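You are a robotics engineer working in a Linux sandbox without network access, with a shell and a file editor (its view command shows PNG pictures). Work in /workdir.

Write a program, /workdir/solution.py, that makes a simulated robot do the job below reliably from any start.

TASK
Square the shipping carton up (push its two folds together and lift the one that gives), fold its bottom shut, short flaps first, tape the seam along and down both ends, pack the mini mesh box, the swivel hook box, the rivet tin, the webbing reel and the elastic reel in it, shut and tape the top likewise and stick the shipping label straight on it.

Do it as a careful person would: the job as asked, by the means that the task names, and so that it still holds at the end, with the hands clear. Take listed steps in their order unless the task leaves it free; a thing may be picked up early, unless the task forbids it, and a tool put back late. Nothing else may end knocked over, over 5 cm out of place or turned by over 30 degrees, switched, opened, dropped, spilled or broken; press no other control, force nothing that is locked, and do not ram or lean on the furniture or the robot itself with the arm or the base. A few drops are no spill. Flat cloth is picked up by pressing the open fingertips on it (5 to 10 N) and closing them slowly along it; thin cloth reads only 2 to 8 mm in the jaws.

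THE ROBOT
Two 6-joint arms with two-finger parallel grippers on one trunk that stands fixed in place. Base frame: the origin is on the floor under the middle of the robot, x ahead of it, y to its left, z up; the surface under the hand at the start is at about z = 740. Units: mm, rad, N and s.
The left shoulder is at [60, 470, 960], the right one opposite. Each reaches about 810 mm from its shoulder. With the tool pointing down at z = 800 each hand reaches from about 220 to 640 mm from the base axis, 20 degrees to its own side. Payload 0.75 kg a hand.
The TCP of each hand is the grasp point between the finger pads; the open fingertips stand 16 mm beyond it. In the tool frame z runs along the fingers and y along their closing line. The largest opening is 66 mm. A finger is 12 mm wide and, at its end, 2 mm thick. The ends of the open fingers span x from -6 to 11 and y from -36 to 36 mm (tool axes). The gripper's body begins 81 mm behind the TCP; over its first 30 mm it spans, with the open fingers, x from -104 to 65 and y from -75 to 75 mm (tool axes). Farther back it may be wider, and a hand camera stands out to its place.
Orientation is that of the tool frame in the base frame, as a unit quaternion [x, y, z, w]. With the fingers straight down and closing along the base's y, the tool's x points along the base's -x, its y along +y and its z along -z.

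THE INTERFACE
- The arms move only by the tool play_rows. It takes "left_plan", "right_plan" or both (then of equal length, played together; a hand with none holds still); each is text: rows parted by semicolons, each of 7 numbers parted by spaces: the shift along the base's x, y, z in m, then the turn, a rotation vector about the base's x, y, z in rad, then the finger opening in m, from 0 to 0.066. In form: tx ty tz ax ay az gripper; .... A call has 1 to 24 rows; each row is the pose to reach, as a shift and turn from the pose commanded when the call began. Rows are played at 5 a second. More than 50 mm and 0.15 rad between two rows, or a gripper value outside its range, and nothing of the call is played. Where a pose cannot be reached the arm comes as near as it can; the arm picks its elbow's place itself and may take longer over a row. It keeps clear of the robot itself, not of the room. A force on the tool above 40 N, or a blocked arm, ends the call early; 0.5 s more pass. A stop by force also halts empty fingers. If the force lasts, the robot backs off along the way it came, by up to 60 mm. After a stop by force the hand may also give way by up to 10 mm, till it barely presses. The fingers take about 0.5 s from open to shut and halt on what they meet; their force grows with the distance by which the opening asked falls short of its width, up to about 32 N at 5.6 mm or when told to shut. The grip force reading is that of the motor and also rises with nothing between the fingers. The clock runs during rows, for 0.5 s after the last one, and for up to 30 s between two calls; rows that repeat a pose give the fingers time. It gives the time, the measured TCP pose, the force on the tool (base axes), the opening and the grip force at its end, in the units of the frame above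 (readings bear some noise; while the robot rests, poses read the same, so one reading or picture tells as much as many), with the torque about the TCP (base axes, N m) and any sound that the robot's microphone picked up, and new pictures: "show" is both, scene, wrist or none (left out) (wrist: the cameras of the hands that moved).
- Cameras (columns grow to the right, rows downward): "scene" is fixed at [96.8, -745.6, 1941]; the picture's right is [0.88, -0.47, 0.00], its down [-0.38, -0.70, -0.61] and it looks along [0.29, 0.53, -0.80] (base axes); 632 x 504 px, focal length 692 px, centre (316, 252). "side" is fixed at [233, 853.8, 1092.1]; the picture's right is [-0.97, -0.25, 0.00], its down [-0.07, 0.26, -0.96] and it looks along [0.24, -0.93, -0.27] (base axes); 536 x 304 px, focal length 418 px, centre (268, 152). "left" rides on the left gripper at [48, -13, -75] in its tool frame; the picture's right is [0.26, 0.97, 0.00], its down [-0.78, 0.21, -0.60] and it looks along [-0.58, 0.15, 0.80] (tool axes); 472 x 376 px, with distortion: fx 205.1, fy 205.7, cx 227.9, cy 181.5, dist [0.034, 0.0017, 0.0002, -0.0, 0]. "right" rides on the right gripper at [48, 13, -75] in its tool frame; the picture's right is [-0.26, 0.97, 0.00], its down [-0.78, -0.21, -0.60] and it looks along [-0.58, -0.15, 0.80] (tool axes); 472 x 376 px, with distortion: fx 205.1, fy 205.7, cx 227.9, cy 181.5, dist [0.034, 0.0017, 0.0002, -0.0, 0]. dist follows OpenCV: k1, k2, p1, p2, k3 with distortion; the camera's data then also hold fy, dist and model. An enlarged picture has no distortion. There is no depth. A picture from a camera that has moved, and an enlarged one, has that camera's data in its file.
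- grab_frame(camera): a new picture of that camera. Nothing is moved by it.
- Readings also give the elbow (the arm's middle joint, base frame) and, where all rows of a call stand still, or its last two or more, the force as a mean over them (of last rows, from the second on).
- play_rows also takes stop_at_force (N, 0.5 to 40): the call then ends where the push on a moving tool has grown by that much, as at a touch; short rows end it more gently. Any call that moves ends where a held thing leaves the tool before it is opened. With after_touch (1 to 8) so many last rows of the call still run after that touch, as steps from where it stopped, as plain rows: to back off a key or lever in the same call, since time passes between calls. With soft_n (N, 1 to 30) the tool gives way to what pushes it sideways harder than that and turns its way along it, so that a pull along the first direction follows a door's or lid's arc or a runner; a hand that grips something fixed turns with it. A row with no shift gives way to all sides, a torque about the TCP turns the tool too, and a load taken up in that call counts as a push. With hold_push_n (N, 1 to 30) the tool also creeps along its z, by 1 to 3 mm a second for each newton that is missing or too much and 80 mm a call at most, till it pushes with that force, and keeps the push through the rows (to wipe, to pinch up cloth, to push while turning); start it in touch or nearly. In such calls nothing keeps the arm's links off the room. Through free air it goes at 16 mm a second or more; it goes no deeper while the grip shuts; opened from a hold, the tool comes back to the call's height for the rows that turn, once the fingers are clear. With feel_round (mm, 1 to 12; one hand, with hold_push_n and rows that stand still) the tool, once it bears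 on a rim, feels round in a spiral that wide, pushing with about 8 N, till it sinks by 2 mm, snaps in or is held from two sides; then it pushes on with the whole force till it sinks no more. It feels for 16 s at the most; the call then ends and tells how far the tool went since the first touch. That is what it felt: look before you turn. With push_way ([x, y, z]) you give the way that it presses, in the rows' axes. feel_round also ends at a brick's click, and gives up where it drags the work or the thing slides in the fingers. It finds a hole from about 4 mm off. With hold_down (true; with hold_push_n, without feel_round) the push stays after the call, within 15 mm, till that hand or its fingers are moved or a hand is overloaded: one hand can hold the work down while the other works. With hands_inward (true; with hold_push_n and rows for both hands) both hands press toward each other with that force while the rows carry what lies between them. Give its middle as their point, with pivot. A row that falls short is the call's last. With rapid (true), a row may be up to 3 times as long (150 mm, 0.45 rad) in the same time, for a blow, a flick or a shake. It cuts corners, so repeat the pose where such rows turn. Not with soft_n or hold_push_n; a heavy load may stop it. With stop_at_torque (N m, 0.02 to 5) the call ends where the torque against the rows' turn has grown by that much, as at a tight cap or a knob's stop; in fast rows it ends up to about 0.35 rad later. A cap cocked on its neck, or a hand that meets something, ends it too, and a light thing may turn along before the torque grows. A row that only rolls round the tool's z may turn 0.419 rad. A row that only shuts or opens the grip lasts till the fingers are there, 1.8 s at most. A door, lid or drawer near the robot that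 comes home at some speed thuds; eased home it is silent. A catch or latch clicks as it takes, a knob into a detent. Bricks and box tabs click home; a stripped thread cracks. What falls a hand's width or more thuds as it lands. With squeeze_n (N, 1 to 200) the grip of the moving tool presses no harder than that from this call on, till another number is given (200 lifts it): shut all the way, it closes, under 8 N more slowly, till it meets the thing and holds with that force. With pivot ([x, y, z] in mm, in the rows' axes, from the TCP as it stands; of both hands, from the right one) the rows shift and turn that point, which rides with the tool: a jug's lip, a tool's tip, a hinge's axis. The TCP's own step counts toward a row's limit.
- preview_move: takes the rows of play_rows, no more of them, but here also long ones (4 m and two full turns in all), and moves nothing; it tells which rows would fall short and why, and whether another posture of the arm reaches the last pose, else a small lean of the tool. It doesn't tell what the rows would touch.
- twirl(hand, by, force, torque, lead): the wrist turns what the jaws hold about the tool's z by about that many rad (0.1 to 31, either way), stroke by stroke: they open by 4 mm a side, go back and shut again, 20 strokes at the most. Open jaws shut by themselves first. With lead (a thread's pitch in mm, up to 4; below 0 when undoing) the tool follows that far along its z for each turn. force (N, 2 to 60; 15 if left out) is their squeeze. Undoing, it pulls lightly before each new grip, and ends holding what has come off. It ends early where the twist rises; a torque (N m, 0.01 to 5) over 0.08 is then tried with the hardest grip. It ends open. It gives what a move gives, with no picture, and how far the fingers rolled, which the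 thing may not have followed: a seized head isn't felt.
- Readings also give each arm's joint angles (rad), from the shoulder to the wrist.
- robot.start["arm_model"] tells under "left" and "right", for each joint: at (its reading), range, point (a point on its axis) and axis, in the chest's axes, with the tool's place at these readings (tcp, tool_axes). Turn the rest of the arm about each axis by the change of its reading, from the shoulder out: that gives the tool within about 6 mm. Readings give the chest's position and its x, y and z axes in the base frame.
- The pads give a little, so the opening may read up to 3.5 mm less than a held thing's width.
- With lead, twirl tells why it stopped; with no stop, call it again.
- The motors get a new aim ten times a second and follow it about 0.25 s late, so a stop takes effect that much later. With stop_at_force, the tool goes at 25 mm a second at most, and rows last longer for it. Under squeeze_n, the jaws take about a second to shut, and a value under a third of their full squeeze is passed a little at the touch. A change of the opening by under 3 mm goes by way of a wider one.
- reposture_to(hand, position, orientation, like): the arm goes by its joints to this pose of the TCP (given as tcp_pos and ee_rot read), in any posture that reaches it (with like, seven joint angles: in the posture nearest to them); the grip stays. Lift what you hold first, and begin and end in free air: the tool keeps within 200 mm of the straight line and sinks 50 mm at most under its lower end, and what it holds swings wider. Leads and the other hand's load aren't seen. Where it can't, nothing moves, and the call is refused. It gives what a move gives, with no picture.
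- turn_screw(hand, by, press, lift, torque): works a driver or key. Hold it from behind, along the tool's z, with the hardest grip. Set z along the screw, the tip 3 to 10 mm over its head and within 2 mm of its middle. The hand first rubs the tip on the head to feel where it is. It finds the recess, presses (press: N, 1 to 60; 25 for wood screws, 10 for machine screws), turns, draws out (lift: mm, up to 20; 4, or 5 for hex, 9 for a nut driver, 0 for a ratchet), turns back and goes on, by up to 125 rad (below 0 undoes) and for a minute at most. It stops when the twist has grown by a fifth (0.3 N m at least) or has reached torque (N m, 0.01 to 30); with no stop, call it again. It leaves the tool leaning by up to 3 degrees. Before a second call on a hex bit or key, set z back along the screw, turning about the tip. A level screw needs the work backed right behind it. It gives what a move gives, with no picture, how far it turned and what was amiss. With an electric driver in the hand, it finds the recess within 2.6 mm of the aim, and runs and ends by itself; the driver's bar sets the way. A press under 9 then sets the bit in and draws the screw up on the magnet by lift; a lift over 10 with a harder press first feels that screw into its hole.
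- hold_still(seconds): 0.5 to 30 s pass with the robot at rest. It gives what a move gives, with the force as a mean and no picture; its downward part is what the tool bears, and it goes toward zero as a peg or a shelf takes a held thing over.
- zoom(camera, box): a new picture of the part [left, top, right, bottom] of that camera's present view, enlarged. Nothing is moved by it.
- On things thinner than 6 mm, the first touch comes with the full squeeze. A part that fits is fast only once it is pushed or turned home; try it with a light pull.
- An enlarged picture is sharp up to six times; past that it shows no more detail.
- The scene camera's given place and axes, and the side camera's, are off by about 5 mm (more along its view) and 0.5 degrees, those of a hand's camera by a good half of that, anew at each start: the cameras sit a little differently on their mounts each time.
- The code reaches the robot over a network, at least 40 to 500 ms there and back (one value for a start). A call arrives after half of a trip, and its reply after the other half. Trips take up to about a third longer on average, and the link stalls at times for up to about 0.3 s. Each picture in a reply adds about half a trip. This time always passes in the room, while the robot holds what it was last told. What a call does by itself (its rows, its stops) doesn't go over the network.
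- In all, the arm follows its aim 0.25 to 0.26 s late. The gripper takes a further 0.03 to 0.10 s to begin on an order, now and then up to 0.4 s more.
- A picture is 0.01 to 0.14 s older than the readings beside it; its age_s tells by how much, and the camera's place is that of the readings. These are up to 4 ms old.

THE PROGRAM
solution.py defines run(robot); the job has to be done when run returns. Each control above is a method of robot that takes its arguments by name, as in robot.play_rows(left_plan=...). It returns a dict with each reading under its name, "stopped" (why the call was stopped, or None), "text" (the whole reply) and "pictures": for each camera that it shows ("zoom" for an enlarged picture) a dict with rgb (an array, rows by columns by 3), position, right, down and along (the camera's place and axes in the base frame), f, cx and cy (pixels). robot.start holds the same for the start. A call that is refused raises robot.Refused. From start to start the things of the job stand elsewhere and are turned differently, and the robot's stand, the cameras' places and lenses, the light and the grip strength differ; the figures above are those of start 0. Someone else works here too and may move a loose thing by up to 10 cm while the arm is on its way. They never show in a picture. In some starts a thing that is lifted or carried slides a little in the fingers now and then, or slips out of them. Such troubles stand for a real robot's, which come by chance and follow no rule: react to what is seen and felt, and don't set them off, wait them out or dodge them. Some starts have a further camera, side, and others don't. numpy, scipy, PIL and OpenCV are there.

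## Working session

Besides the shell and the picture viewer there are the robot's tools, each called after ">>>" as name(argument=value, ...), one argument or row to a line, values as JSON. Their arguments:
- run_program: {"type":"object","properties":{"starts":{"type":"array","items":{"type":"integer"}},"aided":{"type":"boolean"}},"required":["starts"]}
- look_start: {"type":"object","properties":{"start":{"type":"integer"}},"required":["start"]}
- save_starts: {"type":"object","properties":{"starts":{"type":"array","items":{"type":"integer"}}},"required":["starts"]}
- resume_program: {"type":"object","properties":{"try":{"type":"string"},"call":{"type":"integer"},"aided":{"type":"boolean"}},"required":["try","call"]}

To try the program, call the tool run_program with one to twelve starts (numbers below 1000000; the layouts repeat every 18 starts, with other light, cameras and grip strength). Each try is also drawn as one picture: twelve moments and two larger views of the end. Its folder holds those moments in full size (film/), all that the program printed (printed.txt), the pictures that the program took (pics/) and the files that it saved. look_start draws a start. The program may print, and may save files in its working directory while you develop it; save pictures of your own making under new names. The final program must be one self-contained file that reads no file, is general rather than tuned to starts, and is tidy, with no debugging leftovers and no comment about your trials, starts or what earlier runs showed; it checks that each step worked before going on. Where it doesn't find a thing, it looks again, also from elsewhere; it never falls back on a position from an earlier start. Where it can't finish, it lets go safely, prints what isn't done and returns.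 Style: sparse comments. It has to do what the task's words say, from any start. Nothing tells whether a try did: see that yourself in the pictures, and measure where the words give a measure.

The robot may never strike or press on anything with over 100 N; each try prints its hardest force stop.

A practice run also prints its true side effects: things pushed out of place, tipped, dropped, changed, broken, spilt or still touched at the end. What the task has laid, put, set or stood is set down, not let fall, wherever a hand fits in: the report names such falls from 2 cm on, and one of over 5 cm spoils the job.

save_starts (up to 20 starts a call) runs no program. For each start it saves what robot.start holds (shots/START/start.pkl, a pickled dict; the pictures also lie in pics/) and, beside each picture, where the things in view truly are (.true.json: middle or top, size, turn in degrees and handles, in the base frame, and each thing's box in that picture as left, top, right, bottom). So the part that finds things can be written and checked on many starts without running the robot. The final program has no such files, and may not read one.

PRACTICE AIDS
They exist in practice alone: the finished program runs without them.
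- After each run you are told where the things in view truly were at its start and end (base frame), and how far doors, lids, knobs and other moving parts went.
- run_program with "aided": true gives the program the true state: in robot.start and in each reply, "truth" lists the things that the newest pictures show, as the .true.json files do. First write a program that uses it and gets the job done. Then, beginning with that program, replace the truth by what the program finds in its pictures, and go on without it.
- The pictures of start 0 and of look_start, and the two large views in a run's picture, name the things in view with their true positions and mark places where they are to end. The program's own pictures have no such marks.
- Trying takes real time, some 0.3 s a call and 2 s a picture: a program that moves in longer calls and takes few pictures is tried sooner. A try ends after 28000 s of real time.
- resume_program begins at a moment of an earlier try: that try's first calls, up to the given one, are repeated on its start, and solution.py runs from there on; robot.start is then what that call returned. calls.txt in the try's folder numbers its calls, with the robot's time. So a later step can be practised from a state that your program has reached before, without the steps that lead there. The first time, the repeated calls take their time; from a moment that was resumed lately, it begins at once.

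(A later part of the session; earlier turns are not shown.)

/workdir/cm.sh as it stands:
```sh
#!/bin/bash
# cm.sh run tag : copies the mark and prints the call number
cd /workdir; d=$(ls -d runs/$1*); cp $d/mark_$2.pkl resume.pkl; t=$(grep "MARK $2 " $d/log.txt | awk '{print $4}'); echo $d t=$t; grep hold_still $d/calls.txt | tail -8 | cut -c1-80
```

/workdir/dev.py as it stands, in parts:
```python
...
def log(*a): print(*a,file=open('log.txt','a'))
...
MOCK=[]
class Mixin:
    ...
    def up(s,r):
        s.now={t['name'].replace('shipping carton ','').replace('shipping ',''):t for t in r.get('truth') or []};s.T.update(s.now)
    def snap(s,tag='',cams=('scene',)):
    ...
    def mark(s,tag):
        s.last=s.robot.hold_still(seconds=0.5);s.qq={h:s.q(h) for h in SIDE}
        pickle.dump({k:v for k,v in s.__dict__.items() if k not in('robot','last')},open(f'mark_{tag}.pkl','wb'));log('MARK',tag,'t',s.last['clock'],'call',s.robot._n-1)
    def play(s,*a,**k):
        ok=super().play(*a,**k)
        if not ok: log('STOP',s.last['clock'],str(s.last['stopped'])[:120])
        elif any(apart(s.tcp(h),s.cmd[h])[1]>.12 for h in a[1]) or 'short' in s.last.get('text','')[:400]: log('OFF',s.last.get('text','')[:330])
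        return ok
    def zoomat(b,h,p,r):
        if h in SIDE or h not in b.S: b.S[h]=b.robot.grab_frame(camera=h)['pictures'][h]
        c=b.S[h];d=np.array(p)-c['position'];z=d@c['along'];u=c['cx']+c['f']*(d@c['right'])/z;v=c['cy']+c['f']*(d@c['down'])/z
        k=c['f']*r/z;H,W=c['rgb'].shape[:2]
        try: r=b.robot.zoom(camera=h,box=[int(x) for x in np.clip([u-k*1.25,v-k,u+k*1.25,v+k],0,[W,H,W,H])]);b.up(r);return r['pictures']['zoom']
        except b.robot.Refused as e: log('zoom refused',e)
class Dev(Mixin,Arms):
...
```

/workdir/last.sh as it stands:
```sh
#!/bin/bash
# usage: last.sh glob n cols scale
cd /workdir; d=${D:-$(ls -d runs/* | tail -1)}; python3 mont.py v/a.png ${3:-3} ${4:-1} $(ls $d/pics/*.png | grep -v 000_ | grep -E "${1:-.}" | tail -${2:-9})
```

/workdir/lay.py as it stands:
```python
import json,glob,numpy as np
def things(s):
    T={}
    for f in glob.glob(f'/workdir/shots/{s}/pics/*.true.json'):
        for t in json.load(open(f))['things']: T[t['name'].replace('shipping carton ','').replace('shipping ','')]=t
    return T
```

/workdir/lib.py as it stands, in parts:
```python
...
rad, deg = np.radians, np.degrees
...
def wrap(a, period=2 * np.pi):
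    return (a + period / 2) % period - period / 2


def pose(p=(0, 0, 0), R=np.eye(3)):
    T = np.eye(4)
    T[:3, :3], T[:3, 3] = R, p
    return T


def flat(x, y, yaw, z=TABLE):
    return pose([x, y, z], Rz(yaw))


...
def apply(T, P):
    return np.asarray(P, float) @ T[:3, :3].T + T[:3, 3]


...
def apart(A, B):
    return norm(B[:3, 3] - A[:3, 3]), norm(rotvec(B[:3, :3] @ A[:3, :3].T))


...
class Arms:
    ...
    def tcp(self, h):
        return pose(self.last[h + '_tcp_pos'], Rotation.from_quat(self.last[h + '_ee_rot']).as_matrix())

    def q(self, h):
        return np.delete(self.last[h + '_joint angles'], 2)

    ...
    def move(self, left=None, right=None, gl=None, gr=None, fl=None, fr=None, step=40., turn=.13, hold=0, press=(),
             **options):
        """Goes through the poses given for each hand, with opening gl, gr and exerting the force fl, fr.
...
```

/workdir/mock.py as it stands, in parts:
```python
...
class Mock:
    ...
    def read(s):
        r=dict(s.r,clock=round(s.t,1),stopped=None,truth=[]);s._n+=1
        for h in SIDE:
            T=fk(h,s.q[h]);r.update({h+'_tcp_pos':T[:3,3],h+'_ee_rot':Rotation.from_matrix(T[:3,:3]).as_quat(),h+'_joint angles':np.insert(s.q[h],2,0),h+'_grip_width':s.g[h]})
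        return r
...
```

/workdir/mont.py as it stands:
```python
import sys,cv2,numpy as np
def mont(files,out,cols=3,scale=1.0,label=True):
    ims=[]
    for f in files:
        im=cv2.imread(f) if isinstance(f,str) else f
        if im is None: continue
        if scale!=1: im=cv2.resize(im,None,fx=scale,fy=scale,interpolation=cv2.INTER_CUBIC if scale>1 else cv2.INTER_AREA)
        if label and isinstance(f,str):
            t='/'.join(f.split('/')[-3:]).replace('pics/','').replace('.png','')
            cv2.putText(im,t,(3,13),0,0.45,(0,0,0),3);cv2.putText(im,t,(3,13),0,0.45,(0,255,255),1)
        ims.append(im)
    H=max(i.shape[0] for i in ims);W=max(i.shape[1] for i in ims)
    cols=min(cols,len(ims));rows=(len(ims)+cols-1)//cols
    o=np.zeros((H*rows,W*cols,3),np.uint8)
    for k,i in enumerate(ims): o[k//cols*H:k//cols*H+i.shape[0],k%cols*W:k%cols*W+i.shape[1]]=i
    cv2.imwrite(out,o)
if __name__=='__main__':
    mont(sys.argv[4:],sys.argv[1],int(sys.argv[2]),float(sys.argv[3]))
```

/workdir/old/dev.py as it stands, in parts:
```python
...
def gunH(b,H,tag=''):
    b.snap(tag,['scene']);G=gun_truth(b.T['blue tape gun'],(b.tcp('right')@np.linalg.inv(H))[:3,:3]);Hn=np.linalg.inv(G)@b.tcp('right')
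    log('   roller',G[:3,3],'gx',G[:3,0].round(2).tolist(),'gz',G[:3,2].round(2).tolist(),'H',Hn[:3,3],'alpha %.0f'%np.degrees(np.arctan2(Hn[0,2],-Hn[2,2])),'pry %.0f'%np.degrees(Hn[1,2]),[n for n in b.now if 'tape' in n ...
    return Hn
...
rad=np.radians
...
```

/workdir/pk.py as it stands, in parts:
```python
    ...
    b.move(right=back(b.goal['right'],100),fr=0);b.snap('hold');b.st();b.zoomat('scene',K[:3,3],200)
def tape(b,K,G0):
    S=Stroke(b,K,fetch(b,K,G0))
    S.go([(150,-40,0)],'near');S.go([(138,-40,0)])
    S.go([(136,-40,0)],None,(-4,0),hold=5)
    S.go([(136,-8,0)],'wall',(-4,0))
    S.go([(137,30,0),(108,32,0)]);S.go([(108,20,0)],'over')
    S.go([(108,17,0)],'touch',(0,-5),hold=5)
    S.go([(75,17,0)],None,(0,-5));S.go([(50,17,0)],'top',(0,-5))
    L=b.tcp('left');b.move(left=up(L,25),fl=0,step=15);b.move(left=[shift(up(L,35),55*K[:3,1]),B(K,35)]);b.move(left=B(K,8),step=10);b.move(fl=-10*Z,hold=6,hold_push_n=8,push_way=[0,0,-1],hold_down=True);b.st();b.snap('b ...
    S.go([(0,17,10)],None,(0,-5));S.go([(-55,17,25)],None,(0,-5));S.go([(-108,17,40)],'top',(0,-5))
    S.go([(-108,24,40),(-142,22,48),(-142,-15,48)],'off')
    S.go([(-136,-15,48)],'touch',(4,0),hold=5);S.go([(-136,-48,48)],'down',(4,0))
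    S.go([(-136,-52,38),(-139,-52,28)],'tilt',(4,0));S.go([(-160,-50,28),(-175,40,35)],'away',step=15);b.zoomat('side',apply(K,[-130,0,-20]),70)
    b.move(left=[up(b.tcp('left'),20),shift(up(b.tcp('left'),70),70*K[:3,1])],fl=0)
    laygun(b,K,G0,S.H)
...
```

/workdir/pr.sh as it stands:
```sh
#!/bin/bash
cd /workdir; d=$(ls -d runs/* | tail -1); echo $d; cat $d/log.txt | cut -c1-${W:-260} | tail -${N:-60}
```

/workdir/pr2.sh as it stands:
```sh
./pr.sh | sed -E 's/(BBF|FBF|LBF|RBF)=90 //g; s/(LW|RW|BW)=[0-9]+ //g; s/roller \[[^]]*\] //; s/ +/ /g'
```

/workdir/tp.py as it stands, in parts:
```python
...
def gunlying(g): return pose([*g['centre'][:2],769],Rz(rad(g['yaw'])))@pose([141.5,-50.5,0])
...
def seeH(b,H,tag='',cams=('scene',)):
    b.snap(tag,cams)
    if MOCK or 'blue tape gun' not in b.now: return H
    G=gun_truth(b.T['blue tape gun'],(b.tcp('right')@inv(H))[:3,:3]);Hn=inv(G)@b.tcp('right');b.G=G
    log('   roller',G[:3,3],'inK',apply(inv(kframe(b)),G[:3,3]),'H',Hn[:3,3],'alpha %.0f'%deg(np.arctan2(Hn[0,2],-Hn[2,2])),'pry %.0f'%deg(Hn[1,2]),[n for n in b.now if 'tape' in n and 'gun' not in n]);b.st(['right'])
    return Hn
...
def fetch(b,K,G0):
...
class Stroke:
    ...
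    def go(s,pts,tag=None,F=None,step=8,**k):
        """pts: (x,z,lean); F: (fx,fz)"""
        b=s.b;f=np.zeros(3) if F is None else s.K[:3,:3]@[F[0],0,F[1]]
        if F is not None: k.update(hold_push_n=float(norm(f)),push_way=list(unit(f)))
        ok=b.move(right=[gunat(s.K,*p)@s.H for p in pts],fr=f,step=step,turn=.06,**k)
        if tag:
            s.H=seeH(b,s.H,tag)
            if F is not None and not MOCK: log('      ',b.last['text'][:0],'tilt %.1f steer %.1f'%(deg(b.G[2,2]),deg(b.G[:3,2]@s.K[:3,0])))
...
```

```bash
cd /workdir && N=200 ./pr2.sh | head -24 | cut -c1-170; ls runs/070_start13/pics/*.png | tail -14; ./last.sh 'scene|zoom' 9 3 0.66
```

```text
runs/070_start13
resumed
[] t=576.3 BTF=-40 carton[322 -62 792]y148.0t90 elastic reel[389 29 802]y57.0t4 FTF=-42 LTF=86 RTF=84 webbing reel[348 -18 796]y58.0t4 
[368. 12. 841.] -31.999999999999982
 l p[443. 82. 924.] e[8.3 4.2 3.5] r1.6 F[-2. 8. 2.] g0.3 | r p[339. -99. 912.] e[-0.6 -5.7 -6.6] r0.8 F[-5. -6. -1.] g0.0 | 
[0] t=591.9 carton[316 -71 792]y147.0t90 FTF=8 LTF=85 RTF=84 
 l p[416. 36. 894.] e[12.3 6.9 4.3] r1.6 F[-1. 8. 4.] g0.3 | r p[373. -49. 881.] e[ 0.9 -7.7 -5.5] r0.7 F[ -5. -10. 5.] g0.0 | 
[65] t=594.4 BTF=57 carton[325 -63 792]y149.0t90 FTF=68 LTF=89 RTF=88 
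 l p[416. 35. 893.] e[11.8 6.3 3.3] r1.7 F[-1. 6. 4.] g0.3 | r p[380. -39. 862.] e[ 3.6 -3.5 -1.3] r0.5 F[-3. -7. 14.] g0.0 | 
[near] t=596.5 BTF=58 carton[325 -63 792]y149.0t90 FTF=90 LTF=90 RTF=90 
[let] t=598.4 BTF=23 carton[325 -63 792]y149.0t90 FTF=90 LTF=90 RTF=90 
[fork] t=602.3 BTF=23 carton[325 -62 792]y149.0t90 FTF=90 LTF=90 RTF=90 
 l p[348. 32. 863.] e[ 5.4 6.6 -1.1] r0.8 F[ 4. -2. 7.] g53.3 | r p[380. -38. 862.] e[ 3.7 -3.3 -1.4] r0.7 F[-2. -6. 12.] g0.0 | 
[far] t=606.7 BTF=90 carton[325 -62 792]y149.0t90 FTF=90 LTF=90 RTF=90 
[hold] t=607.9 BTF=90 carton[325 -62 792]y149.0t90 FTF=87 LTF=90 RTF=90 
 l p[348. 32. 863.] e[ 5.1 6.4 -1.1] r1.0 F[ 3. -1. 9.] g53.3 | r p[ 354. -101. 936.] e[0. 0. 0.] r0.0 F[ 4. 4. -0.] g0.0 | 
MARK lo t 609.4 call 29
[pivoted] t=623.8 BTF=90 carton[325 -62 792]y149.0t90 FTF=87 LTF=90 RTF=90 
 inK [-433.4 266.2 -159.9] H [-207.1 34.1 -2.7] alpha 41 pry 3 []
 r p[ 445. -396. 896.] e[0. 0. 0.] r0.0 F[-6. -2. -3.] g22.7 | 
[rolled] t=627.6 BTF=90 carton[325 -62 792]y149.0t90 FTF=87 LTF=90 RTF=90 
 inK [-451.5 297.1 -165.2] H [-207.9 34.1 -0.4] alpha 39 pry 6 []
 r p[ 519. -426. 946.] e[0. 0. 0.] r0.0 F[-9. 1. -1.] g22.0 | 
[air] t=636.0 BTF=90 carton[325 -62 792]y149.0t90 FTF=87 LTF=90 RTF=90 
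runs/070_start13/pics/587_scene.png
runs/070_start13/pics/592_scene.png
runs/070_start13/pics/596_scene.png
runs/070_start13/pics/598_scene.png
runs/070_start13/pics/600_scene.png
runs/070_start13/pics/602_scene.png
runs/070_start13/pics/604_scene.png
runs/070_start13/pics/606_scene.png
runs/070_start13/pics/607_zoom.png
runs/070_start13/pics/613_scene.png
runs/070_start13/pics/615_scene.png
runs/070_start13/pics/618_scene.png
runs/070_start13/pics/621_scene.png
runs/070_start13/pics/622_zoom.png
```

View /workdir/v/a.png

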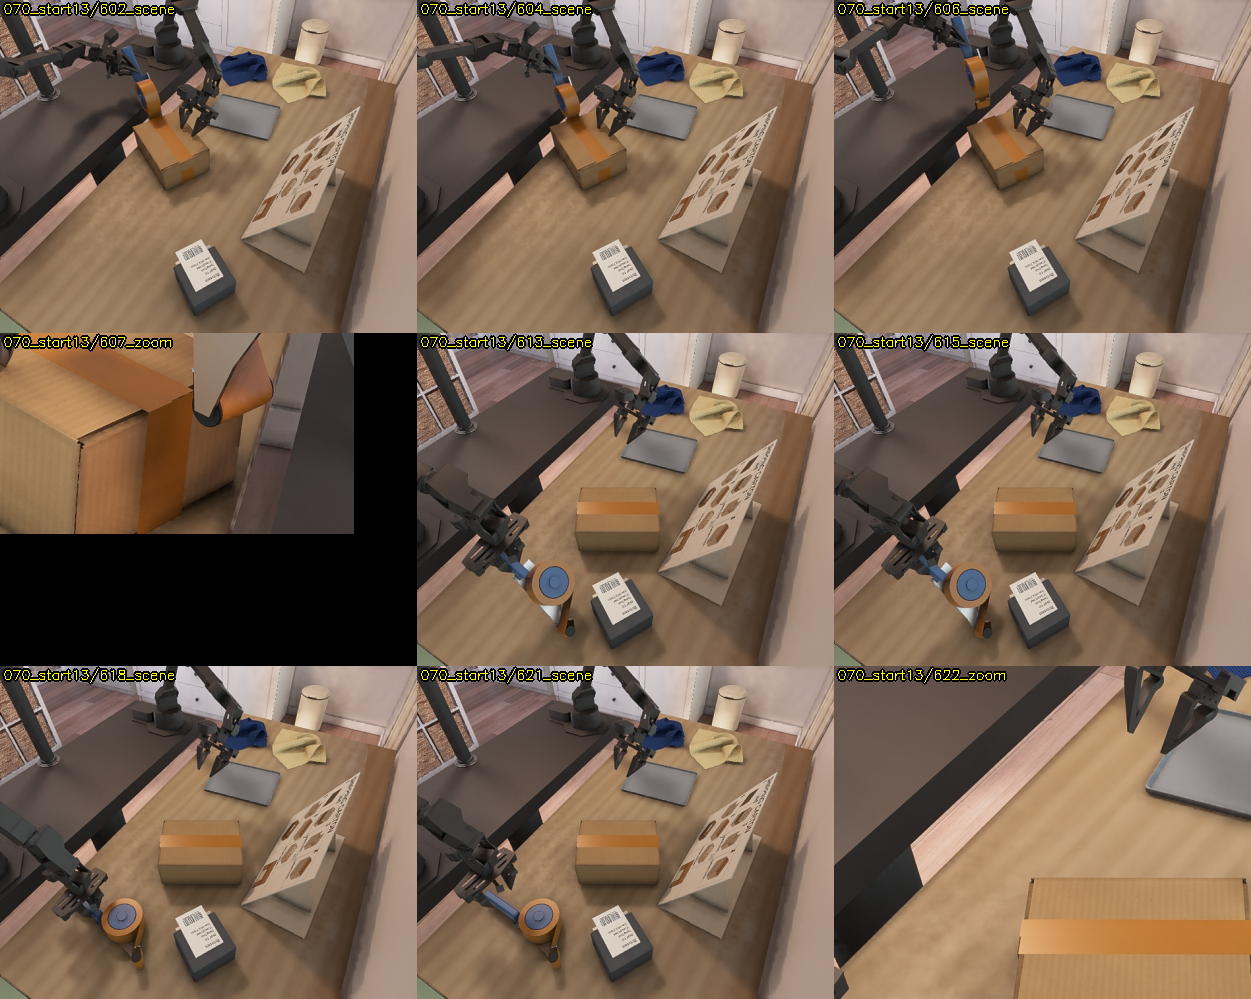

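```bash
cd /workdir && grep STOP runs/070_start13/log.txt; sed -n '606,616p' runs/070_start13/calls.txt | cut -c1-150; python3 - <<'E'
import cv2,numpy as np,glob
fs=sorted(glob.glob('runs/070_start13/pics/*_scene.png'))[-17:-3]
print([f[-13:-10] for f in fs])
ims=[cv2.resize(cv2.imread(f)[170:300,200:350],None,fx=2.1,fy=2.1,interpolation=cv2.INTER_CUBIC) for f in fs[:12]]
cv2.imwrite('v/a.png',np.vstack([np.hstack(ims[i:i+4]) for i in (0,4,8)]))
E
```

```text
STOP 684.3 stopped in row 4 (right hand): the force on the tool passed its limit at 40 N (the readings are from after the stop); th
['573', '575', '579', '582', '584', '587', '592', '596', '598', '600', '602', '604', '606', '613']
```

View /workdir/v/a.png

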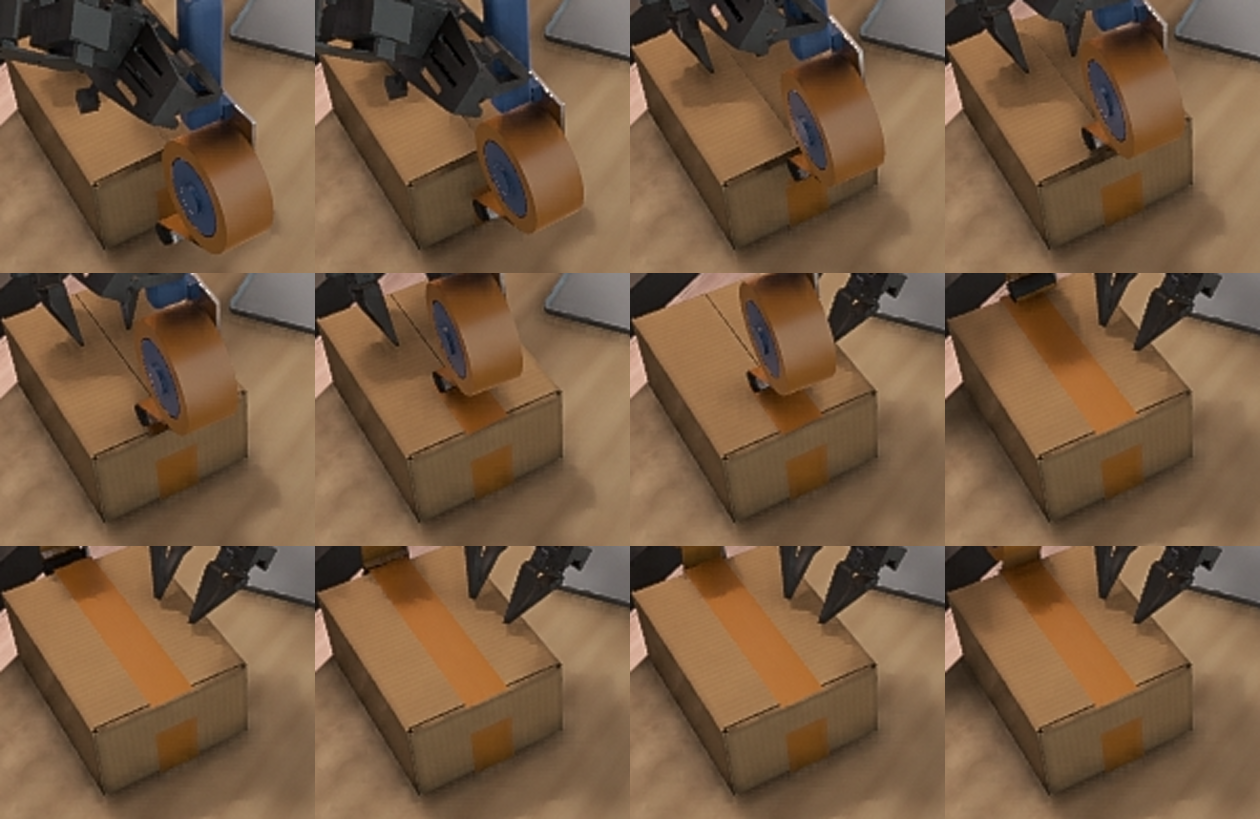

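```bash
cd /workdir && python3 - <<'E'
s=open('dev.py').read()
s=s.replace("if not ok: log('STOP',s.last['clock'],str(s.last['stopped'])[:120])","if not ok: log('STOP',s.last['clock'],str(s.last['stopped'])[:100],*[(s.tcp(h)[:3,3].round(),s.q(h).round(2).tolist()) for h in a[1]])")
open('dev.py','w').write(s)
E
cat > solution.py <<'E'
import sys
sys.path.insert(0,'/workdir')
from pk import *
def kwall(b,K):
    if MOCK: return K
    c=b.T['carton'];return flat(*c['centre'][:2],wrap(rad(c['yaw']+35),np.pi)-rad(35),841)@pose([0,87,0])
@guard
def run(robot):
    b=Dev(robot);b.snap('',['left','scene'])
    K=kwall(b,up(N,-83));S=Stroke(b,K,fetch(b,K,gunlying(dict(centre=[435,-379],yaw=-5))));b.mark('air')
    def wall(F,y=0):
        S.go([(150,-40,0,y)],'near');S.go([(138,-40,0,y)])
        S.go([(136,-40,0,y)],'t',(-F,0),hold=5)
        S.go([(136,-25,0,y)],'m',(-F,0));S.go([(136,-10,0,y)],'wall',(-F,0))
        S.go([(150,0,0,y),(150,30,0,y)]);b.zoomat('scene',apply(K,[122,0,-20]),80)
    wall(4);wall(8)
    b.move(fl=-14*Z);b.snap('pressed');wall(4)
E
./cm.sh 070 lo | tail -3; python3 mock.py
```

```text
467 576.3 s hold_still
496 609.4 s hold_still
562 700.1 s hold_still
  reposture right [-0.5  0.   0.2 -0.5  0.4 -5.3]
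t 112 calls 54
```

>>> resume_program(
  try="070_start13",
  call=496,
  aided=true,
)

```text
start 13: the program ran to its end; ended at 671 s after 57 calls; force stops 0; side effects: order carton back top is still touched; order carton front top is still touched; tape gun is still touched; picture: runs/071_start13/film.png
truly, at the start (base frame, mm): shipping carton middle [465.0, 38.0, 742.0], turned -100.0 degrees; mini mesh box middle [406.0, 343.0, 762.0], turned 97.0 degrees; shipping carton inside top [421.0, 46.0, 828.0], turned -100.0 degrees; swivel hook box middle [496.0, 309.0, 757.0], turned 97.0 degrees; rivet tin middle [484.0, 410.0, 756.0], turned 97.0 degrees; webbing reel middle [583.0, 314.0, 759.0], turned 97.0 degrees; elastic reel middle [571.0, 413.0, 765.0], turned 97.0 degrees; shipping label middle [672.0, -316.0, 815.0], turned -122.0 degrees; picking tray middle [496.0, 354.0, 746.0], turned 97.0 degrees; shipping carton back bottom flap middle [342.0, -112.0, 752.0], turned to 0.0 degrees (shut 90.0, open 0.0); shipping carton front bottom flap middle [373.0, 55.0, 742.0], turned to 0.0 degrees (shut 90.0, open 0.0); shipping carton back wall middle [435.0, -129.0, 752.0], turned to 178.0 degrees (shut 90.0, open 0.0); shipping carton left bottom flap middle [383.0, 89.0, 749.0], turned to 0.0 degrees (shut 90.0, open 0.0); shipping carton left wall middle [471.0, 73.0, 749.0], turned to 2.0 degrees (shut 90.0, open 0.0); shipping carton left top flap middle [560.0, 57.0, 749.0], turned to 0.0 degrees (shut 90.0, open 0.0); shipping carton back top flap middle [527.0, -146.0, 752.0], turned to 0.0 degrees (shut 90.0, open 0.0)
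truly, at the end (base frame, mm): shipping carton middle [323.0, -62.0, 792.0], turned 149.0 degrees; webbing reel middle [348.0, -17.0, 796.0], turned 59.0 degrees; elastic reel middle [389.0, 31.0, 802.0], turned 58.0 degrees; shipping label middle [672.0, -316.0, 815.0], turned -122.0 degrees; shipping carton right top flap middle [300.0, 54.0, 839.0], turned to 90.0 degrees (shut 90.0, open 0.0); shipping carton front top flap middle [345.0, -25.0, 845.0], turned to 87.2 degrees (shut 90.0, open 0.0); shipping carton back top flap middle [389.0, 51.0, 843.0], turned to 90.3 degrees (shut 90.0, open 0.0); blue tape gun middle [535.0, -81.0, 1008.0], turned 121.0 degrees; shipping carton left top flap middle [435.0, -27.0, 839.0], turned to 90.0 degrees (shut 90.0, open 0.0); shipping carton right wall middle [262.0, 75.0, 792.0], turned to 89.4 degrees (shut 90.0, open 0.0); shipping carton back wall middle [411.0, 88.0, 792.0], turned to 90.6 degrees (shut 90.0, open 0.0); shipping carton left bottom flap middle [435.0, -27.0, 745.0], turned to 89.7 degrees (shut 90.0, open 0.0); shipping carton left wall middle [472.0, -49.0, 792.0], turned to 89.4 degrees (shut 90.0, open 0.0); picking tray middle [496.0, 354.0, 746.0], turned 97.0 degrees; leaflet middle [829.0, 38.0, 873.0], turned -92.0 degrees; label feeder middle [695.0, -330.0, 777.0], turned -122.0 degrees
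truly, parts that move: shipping carton back bottom flap turns from 90 (shut) to 0 (open) degrees: 0 at the start, 0 to 90 on the way, 90 at the end; shipping carton front bottom flap turns from 90 (shut) to 0 (open) degrees: 0 at the start, 0 to 0 on the way, 0 at the end; shipping carton back wall turns from 90 (shut) to 0 (open) degrees: 178 at the start, 90.5 to 178 on the way, 90.6 at the end; shipping carton left bottom flap turns from 90 (shut) to 0 (open) degrees: 0 at the start, 0 to 89.7 on the way, 89.7 at the end; shipping carton left wall turns from 90 (shut) to 0 (open) degrees: 2 at the start, 2 to 89.5 on the way, 89.4 at the end; shipping carton left top flap turns from 90 (shut) to 0 (open) degrees: 0 at the start, 0 to 90 on the way, 90 at the end; shipping carton back top flap turns from 90 (shut) to 0 (open) degrees: 0 at the start, -40.2 to 90.3 on the way, 90.3 at the end; shipping carton right top flap turns from 90 (shut) to 0 (open) degrees: 84.4 at the start, 84.3 to 90 on the way, 90 at the end
```

```bash
cd /workdir && ./pr2.sh | sed -E 's/H \[.*//; s/LTF=90 RTF=90//' | grep -v '^ r p' | paste -sd' ' | sed 's/ \[\([a-z]*\)\] t=/\n[\1] /g'; ./last.sh zoom 3 3 0.66
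```

```text
runs/071_start13  inK [-141.2 -4.7 -117.6]  OFF clock: 653.6 left_tcp_pos: [347.3, 32.0, 862.6] left_ee_rot: [0.266, 0.921, -0.072, 0.277] left_wrist_force: [1.2, 0.3, 11.4] left_mean force: [1.4, 0.56, 11.57] left_moment: [-0.01, -0.09, -0.09] left_grip_width: 53.5 left_grasp_force: 0.0 left_joint angles: [1.103, 0.45, 0.0, 1.74, -0.618, 0.531, 1.012] left_elbow: [143.5, 306
[t] 653.6 BTF=90 carton[324 -62 792]y149.0t90 FTF=87    inK [-136.9 6.7 -131.1]   tilt 3.0 steer 5.7 OFF clock: 655.2 left_tcp_pos: [347.0, 31.9, 862.6] left_ee_rot: [0.266, 0.921, -0.072, 0.277] left_wrist_force: [0.6, 1.2, 11.3] left_moment: [0.02, -0.11, -0.09] left_grip_width: 53.5 left_grasp_force: 0.1 left_joint angles: [1.103, 0.45, 0.0, 1.742, -0.618, 0.532, 1.014] left_elbow: [143.5, 306.5, 1205.6] right_tcp_pos: [506.2, -
[m] 655.2 BTF=90 carton[324 -62 792]y149.0t90 FTF=87    inK [-137. 8.5 -105.5]   tilt 2.0 steer 5.4 OFF clock: 656.5 left_tcp_pos: [347.0, 32.0, 862.6] left_ee_rot: [0.266, 0.921, -0.072, 0.277] left_wrist_force: [1.0, 0.4, 11.9] left_moment: [0.0, -0.11, -0.09] left_grip_width: 53.5 left_grasp_force: 0.1 left_joint angles: [1.103, 0.45, 0.0, 1.742, -0.618, 0.532, 1.014] left_elbow: [143.5, 306.5, 1205.6] right_tcp_pos: [514.1, -7
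[wall] 656.5 BTF=90 carton[324 -62 792]y149.0t90 FTF=87    inK [-134.7 -1.8 -92.5]   tilt 0.0 steer -0.9
[pressed] 659.8 BTF=90 carton[324 -62 792]y149.0t90 FTF=87  
[near] 662.2 BTF=90 carton[324 -62 792]y149.0t90 FTF=87    inK [-137. -10.2 -111.1] 
[t] 665.8 BTF=90 carton[324 -62 792]y149.0t90 FTF=87    inK [-135.1 -7.6 -124.3]   tilt 0.0 steer -2.5
[m] 667.3 BTF=90 carton[324 -62 792]y149.0t90 FTF=87    inK [-136.4 6.8 -113.3]   tilt 1.0 steer -0.3
[wall] 668.5 BTF=90 carton[324 -62 792]y149.0t90 FTF=87    inK [-136.6 6.1 -94.2]   tilt 0.9 steer 6.0
```

View /workdir/v/a.png

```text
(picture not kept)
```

```bash
cd /workdir; grep -v '^OFF' runs/071_start13/log.txt | sed -E 's/H \[.*//; s/roller \[[^]]*\]//; s/BTF.*//' | grep -v '^ *r p' | paste -sd' ' | sed 's/ \[\([a-z]*\)\] t=/\n[\1] /g' | sed -E 's/ +/ /g' | head -20; grep -n "wall\|near" runs/06[01]*/log.txt | cut -c1-100
```

```text
resumed
[] 609.4 
[pivoted] 625.9 inK [-431.2 271.9 -161.9] 
[rolled] 629.7 inK [-449.8 297.1 -166.1] 
[air] 638.2 inK [-173.3 13.8 -126.5] MARK air t 639.3 call 22
[near] 640.3 inK [-150.5 -2.5 -122.8] 
[t] 643.3 inK [-136.9 2.1 -128.7] tilt -0.0 steer 3.0
[m] 644.6 inK [-135.8 -3.9 -103.6] tilt -1.0 steer -1.5
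[wall] 645.7 inK [-135.9 1.2 -89.2] tilt -0.0 steer 1.4
[near] 650.2 inK [-141.2 -4.7 -117.6] left_tcp_pos: [347.3, 32.0, 862.6] left_ee_rot: [0.266, 0.921, -0.072, 0.277] left_wrist_force: [1.2, 0.3, 11.4] left_mean force: [1.4, 0.56, 11.57] left_moment: [-0.01, -0.09, -0.09] left_grip_width: 53.5 left_grasp_force: 0.0 left_joint angles: [1.103, 0.45, 0.0, 1.74, -0.618, 0.531, 1.012] left_elbow: [143.5, 306
[t] 653.6 inK [-136.9 6.7 -131.1] tilt 3.0 steer 5.7 left_tcp_pos: [347.0, 31.9, 862.6] left_ee_rot: [0.266, 0.921, -0.072, 0.277] left_wrist_force: [0.6, 1.2, 11.3] left_moment: [0.02, -0.11, -0.09] left_grip_width: 53.5 left_grasp_force: 0.1 left_joint angles: [1.103, 0.45, 0.0, 1.742, -0.618, 0.532, 1.014] left_elbow: [143.5, 306.5, 1205.6] right_tcp_pos: [506.2, -
[m] 655.2 inK [-137. 8.5 -105.5] tilt 2.0 steer 5.4 left_tcp_pos: [347.0, 32.0, 862.6] left_ee_rot: [0.266, 0.921, -0.072, 0.277] left_wrist_force: [1.0, 0.4, 11.9] left_moment: [0.0, -0.11, -0.09] left_grip_width: 53.5 left_grasp_force: 0.1 left_joint angles: [1.103, 0.45, 0.0, 1.742, -0.618, 0.532, 1.014] left_elbow: [143.5, 306.5, 1205.6] right_tcp_pos: [514.1, -7
[wall] 656.5 inK [-134.7 -1.8 -92.5] tilt 0.0 steer -0.9
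[pressed] 659.8 
[near] 662.2 inK [-137. -10.2 -111.1] 
[t] 665.8 inK [-135.1 -7.6 -124.3] tilt 0.0 steer -2.5
[m] 667.3 inK [-136.4 6.8 -113.3] tilt 1.0 steer -0.3
[wall] 668.5 inK [-136.6 6.1 -94.2] tilt 0.9 steer 6.0
runs/060_start13/log.txt:3:[near] t=193.4 BBF=90 BW=92 carton[ 344 -111  876]y-31.0t90 FBF=90 LBF=90
runs/060_start13/log.txt:6:[near] t=194.5 BBF=90 BW=92 carton[ 344 -111  876]y-31.0t90 FBF=90 LBF=90
runs/060_start13/log.txt:33:[wall] t=198.3 BBF=90 BW=92 carton[ 343 -111  876]y-31.0t90 FBF=90 LBF=9
runs/061_start13/log.txt:3:[wall] t=197.9 BBF=90 BW=92 carton[ 344 -111  876]y-31.0t90 FBF=90 LBF=90
```

```bash
cd /workdir && python3 - <<'E'
s=open('pk.py').read()
s=s.replace("""def tape(b,K,G0):
    S=Stroke(b,K,fetch(b,K,G0))
    S.go([(150,-40,0)],'near');S.go([(138,-40,0)])
    S.go([(136,-40,0)],None,(-4,0),hold=5)
    S.go([(136,-8,0)],'wall',(-4,0))""","""def tape(b,K,G0,H=None):
    S=Stroke(b,K,fetch(b,K,G0) if H is None else H)
    S.go([(150,-42,0)],'near');S.go([(138,-42,0)])
    S.go([(136,-42,0)],None,(-5,0),hold=5)
    S.go([(136,-8,0)],'wall',(-5,0),step=3)""")
open('pk.py','w').write(s)
s=open('dev.py').read()
s=s.replace("log('OFF',s.last.get('text','')[:330])","log('OFF',s.last['clock'],[round(deg(apart(s.tcp(h),s.cmd[h])[1])) for h in a[1]],'short' in s.last.get('text','')[:400])")
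open('dev.py','w').write(s)
E
cat > solution.py <<'E'
import sys
sys.path.insert(0,'/workdir')
from pk import *
def kwall(b,K):
    if MOCK: return K
    c=b.T['carton'];return flat(*c['centre'][:2],wrap(rad(c['yaw']+35),np.pi)-rad(35),841)@pose([0,87,0])
@guard
def run(robot):
    b=Dev(robot);b.snap('',['left','scene'])
    K=kwall(b,up(N,-83));tape(b,K,gunlying(dict(centre=[435,-379],yaw=-5)),seeH(b,gunH()));b.mark('taped')
    b.zoomat('scene',[690,-325,800],110)
    for p in ([800,-100,930],[800,-100,830],[790,100,930],[780,100,830]): b.zoomat('scene',p,90)
E
./cm.sh 071 air | tail -2; V= python3 mock.py; python3 - <<'E'
import sys;sys.path.insert(0,'/workdir')
from lay import *
for s in range(18):
    T=things(s);l=T.get('label');f=T.get('label feeder')
    print(s,l and (l['centre'],l['yaw'],l['size'],l.get('tilt'),l.get('handles')),f and (f['centre'],f['size']))
E
```

```text
496 609.4 s hold_still
518 639.3 s hold_still
t 125 calls 57
0 ([636.0, -415.0, 815.0], -95.0, [76.0, 114.0, 0.0], 0, None) None
1 ([690.0, -325.0, 815.0], -92.0, [76.0, 114.0, 0.0], 0, None) None
2 ([646.0, -401.0, 815.0], -83.0, [76.0, 114.0, 0.0], 0, None) None
3 ([697.0, -387.0, 815.0], -78.0, [76.0, 114.0, 0.0], 0, None) None
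4 ([657.0, -380.0, 815.0], -90.0, [76.0, 114.0, 0.0], 0, None) None
5 ([706.0, -410.0, 815.0], -89.0, [76.0, 114.0, 0.0], 0, None) None
6 ([689.0, -343.0, 815.0], -91.0, [76.0, 114.0, 0.0], 0, None) None
7 ([716.0, -348.0, 815.0], -89.0, [76.0, 114.0, 0.0], 0, None) None
8 ([644.0, -300.0, 815.0], -93.0, [76.0, 114.0, 0.0], 0, None) None
9 ([671.0, -377.0, 815.0], -62.0, [76.0, 114.0, 0.0], 0, None) None
10 ([607.0, -333.0, 815.0], -76.0, [76.0, 114.0, 0.0], 0, None) None
11 ([672.0, -344.0, 815.0], -126.0, [76.0, 114.0, 0.0], 0, None) None
12 ([640.0, -303.0, 815.0], -93.0, [76.0, 114.0, 0.0], 0, None) None
13 ([672.0, -316.0, 815.0], -122.0, [76.0, 114.0, 0.0], 0, None) None
14 ([672.0, -373.0, 815.0], -72.0, [76.0, 114.0, 0.0], 0, None) None
15 ([696.0, -312.0, 815.0], -97.0, [76.0, 114.0, 0.0], 0, None) None
16 ([709.0, -440.0, 815.0], -115.0, [76.0, 114.0, 0.0], 0, None) None
17 ([649.0, -408.0, 815.0], -82.0, [76.0, 114.0, 0.0], 0, None) None
```

>>> resume_program(
  try="071_start13",
  call=518,
  aided=true,
)

```text
start 13: the program ran to its end; ended at 711 s after 58 calls; force stops 0; side effects: none; picture: runs/072_start13/film.png
truly, at the start (base frame, mm): shipping carton middle [465.0, 38.0, 742.0], turned -100.0 degrees; mini mesh box middle [406.0, 343.0, 762.0], turned 97.0 degrees; shipping carton inside top [421.0, 46.0, 828.0], turned -100.0 degrees; swivel hook box middle [496.0, 309.0, 757.0], turned 97.0 degrees; rivet tin middle [484.0, 410.0, 756.0], turned 97.0 degrees; webbing reel middle [583.0, 314.0, 759.0], turned 97.0 degrees; elastic reel middle [571.0, 413.0, 765.0], turned 97.0 degrees; shipping label middle [672.0, -316.0, 815.0], turned -122.0 degrees; picking tray middle [496.0, 354.0, 746.0], turned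 97.0 degrees; shipping carton back bottom flap middle [342.0, -112.0, 752.0], turned to 0.0 degrees (shut 90.0, open 0.0); shipping carton front bottom flap middle [373.0, 55.0, 742.0], turned to 0.0 degrees (shut 90.0, open 0.0); shipping carton back wall middle [435.0, -129.0, 752.0], turned to 178.0 degrees (shut 90.0, open 0.0); shipping carton left bottom flap middle [383.0, 89.0, 749.0], turned to 0.0 degrees (shut 90.0, open 0.0); shipping carton left wall middle [471.0, 73.0, 749.0], turned to 2.0 degrees (shut 90.0, open 0.0); shipping carton left top flap middle [560.0, 57.0, 749.0], turned to 0.0 degrees (shut 90.0, open 0.0); shipping carton back top flap middle [527.0, -146.0, 752.0], turned to 0.0 degrees (shut 90.0, open 0.0)
truly, at the end (base frame, mm): shipping carton middle [324.0, -61.0, 792.0], turned 150.0 degrees; shipping label middle [672.0, -316.0, 815.0], turned -122.0 degrees; blue tape gun middle [435.0, -380.0, 769.0], turned -3.0 degrees; shipping carton back top flap middle [388.0, 53.0, 843.0], turned to 90.3 degrees (shut 90.0, open 0.0); shipping carton back wall middle [410.0, 90.0, 792.0], turned to 90.6 degrees (shut 90.0, open 0.0); shipping carton left top flap middle [435.0, -25.0, 839.0], turned to 90.0 degrees (shut 90.0, open 0.0); shipping carton right top flap middle [299.0, 54.0, 839.0], turned to 90.0 degrees (shut 90.0, open 0.0); shipping carton front top flap middle [346.0, -24.0, 843.0], turned to 90.2 degrees (shut 90.0, open 0.0); shipping carton left wall middle [472.0, -47.0, 792.0], turned to 89.4 degrees (shut 90.0, open 0.0); shipping carton right wall middle [261.0, 76.0, 792.0], turned to 89.4 degrees (shut 90.0, open 0.0); picking tray middle [496.0, 354.0, 746.0], turned 97.0 degrees; label feeder middle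 [695.0, -330.0, 777.0], turned -122.0 degrees; leaflet middle [829.0, 38.0, 873.0], turned -92.0 degrees
truly, parts that move: shipping carton back bottom flap turns from 90 (shut) to 0 (open) degrees: 0 at the start, 0 to 0 on the way, 0 at the end; shipping carton front bottom flap turns from 90 (shut) to 0 (open) degrees: 0 at the start, 0 to 0 on the way, 0 at the end; shipping carton back wall turns from 90 (shut) to 0 (open) degrees: 178 at the start, 90.5 to 178 on the way, 90.6 at the end; shipping carton left bottom flap turns from 90 (shut) to 0 (open) degrees: 0 at the start, 0 to 0 on the way, 0 at the end; shipping carton left wall turns from 90 (shut) to 0 (open) degrees: 2 at the start, 2 to 89.5 on the way, 89.4 at the end; shipping carton left top flap turns from 90 (shut) to 0 (open) degrees: 0 at the start, 0 to 90 on the way, 90 at the end; shipping carton back top flap turns from 90 (shut) to 0 (open) degrees: 0 at the start, 0 to 90.3 on the way, 90.3 at the end; shipping carton right top flap turns from 90 (shut) to 0 (open) degrees: 90 at the start, 90 to 90 on the way, 90 at the end
```

```bash
cd /workdir && grep -E 'STOP|OFF|MARK|laid|Error' runs/072*/log.txt | cut -c1-300; ./last.sh zoom 5 3 0.66
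```

```text
[laid] t=709.3 BTF=90 BW=91 blue tape gun[ 435 -380  769]y-3.0t0 carton[324 -61 792]y150.0t90 FTF=90 LTF=90 LW=89 RBF=90 RTF=90 RW=89 
MARK taped t 710.5 call 53
```

View /workdir/v/a.png

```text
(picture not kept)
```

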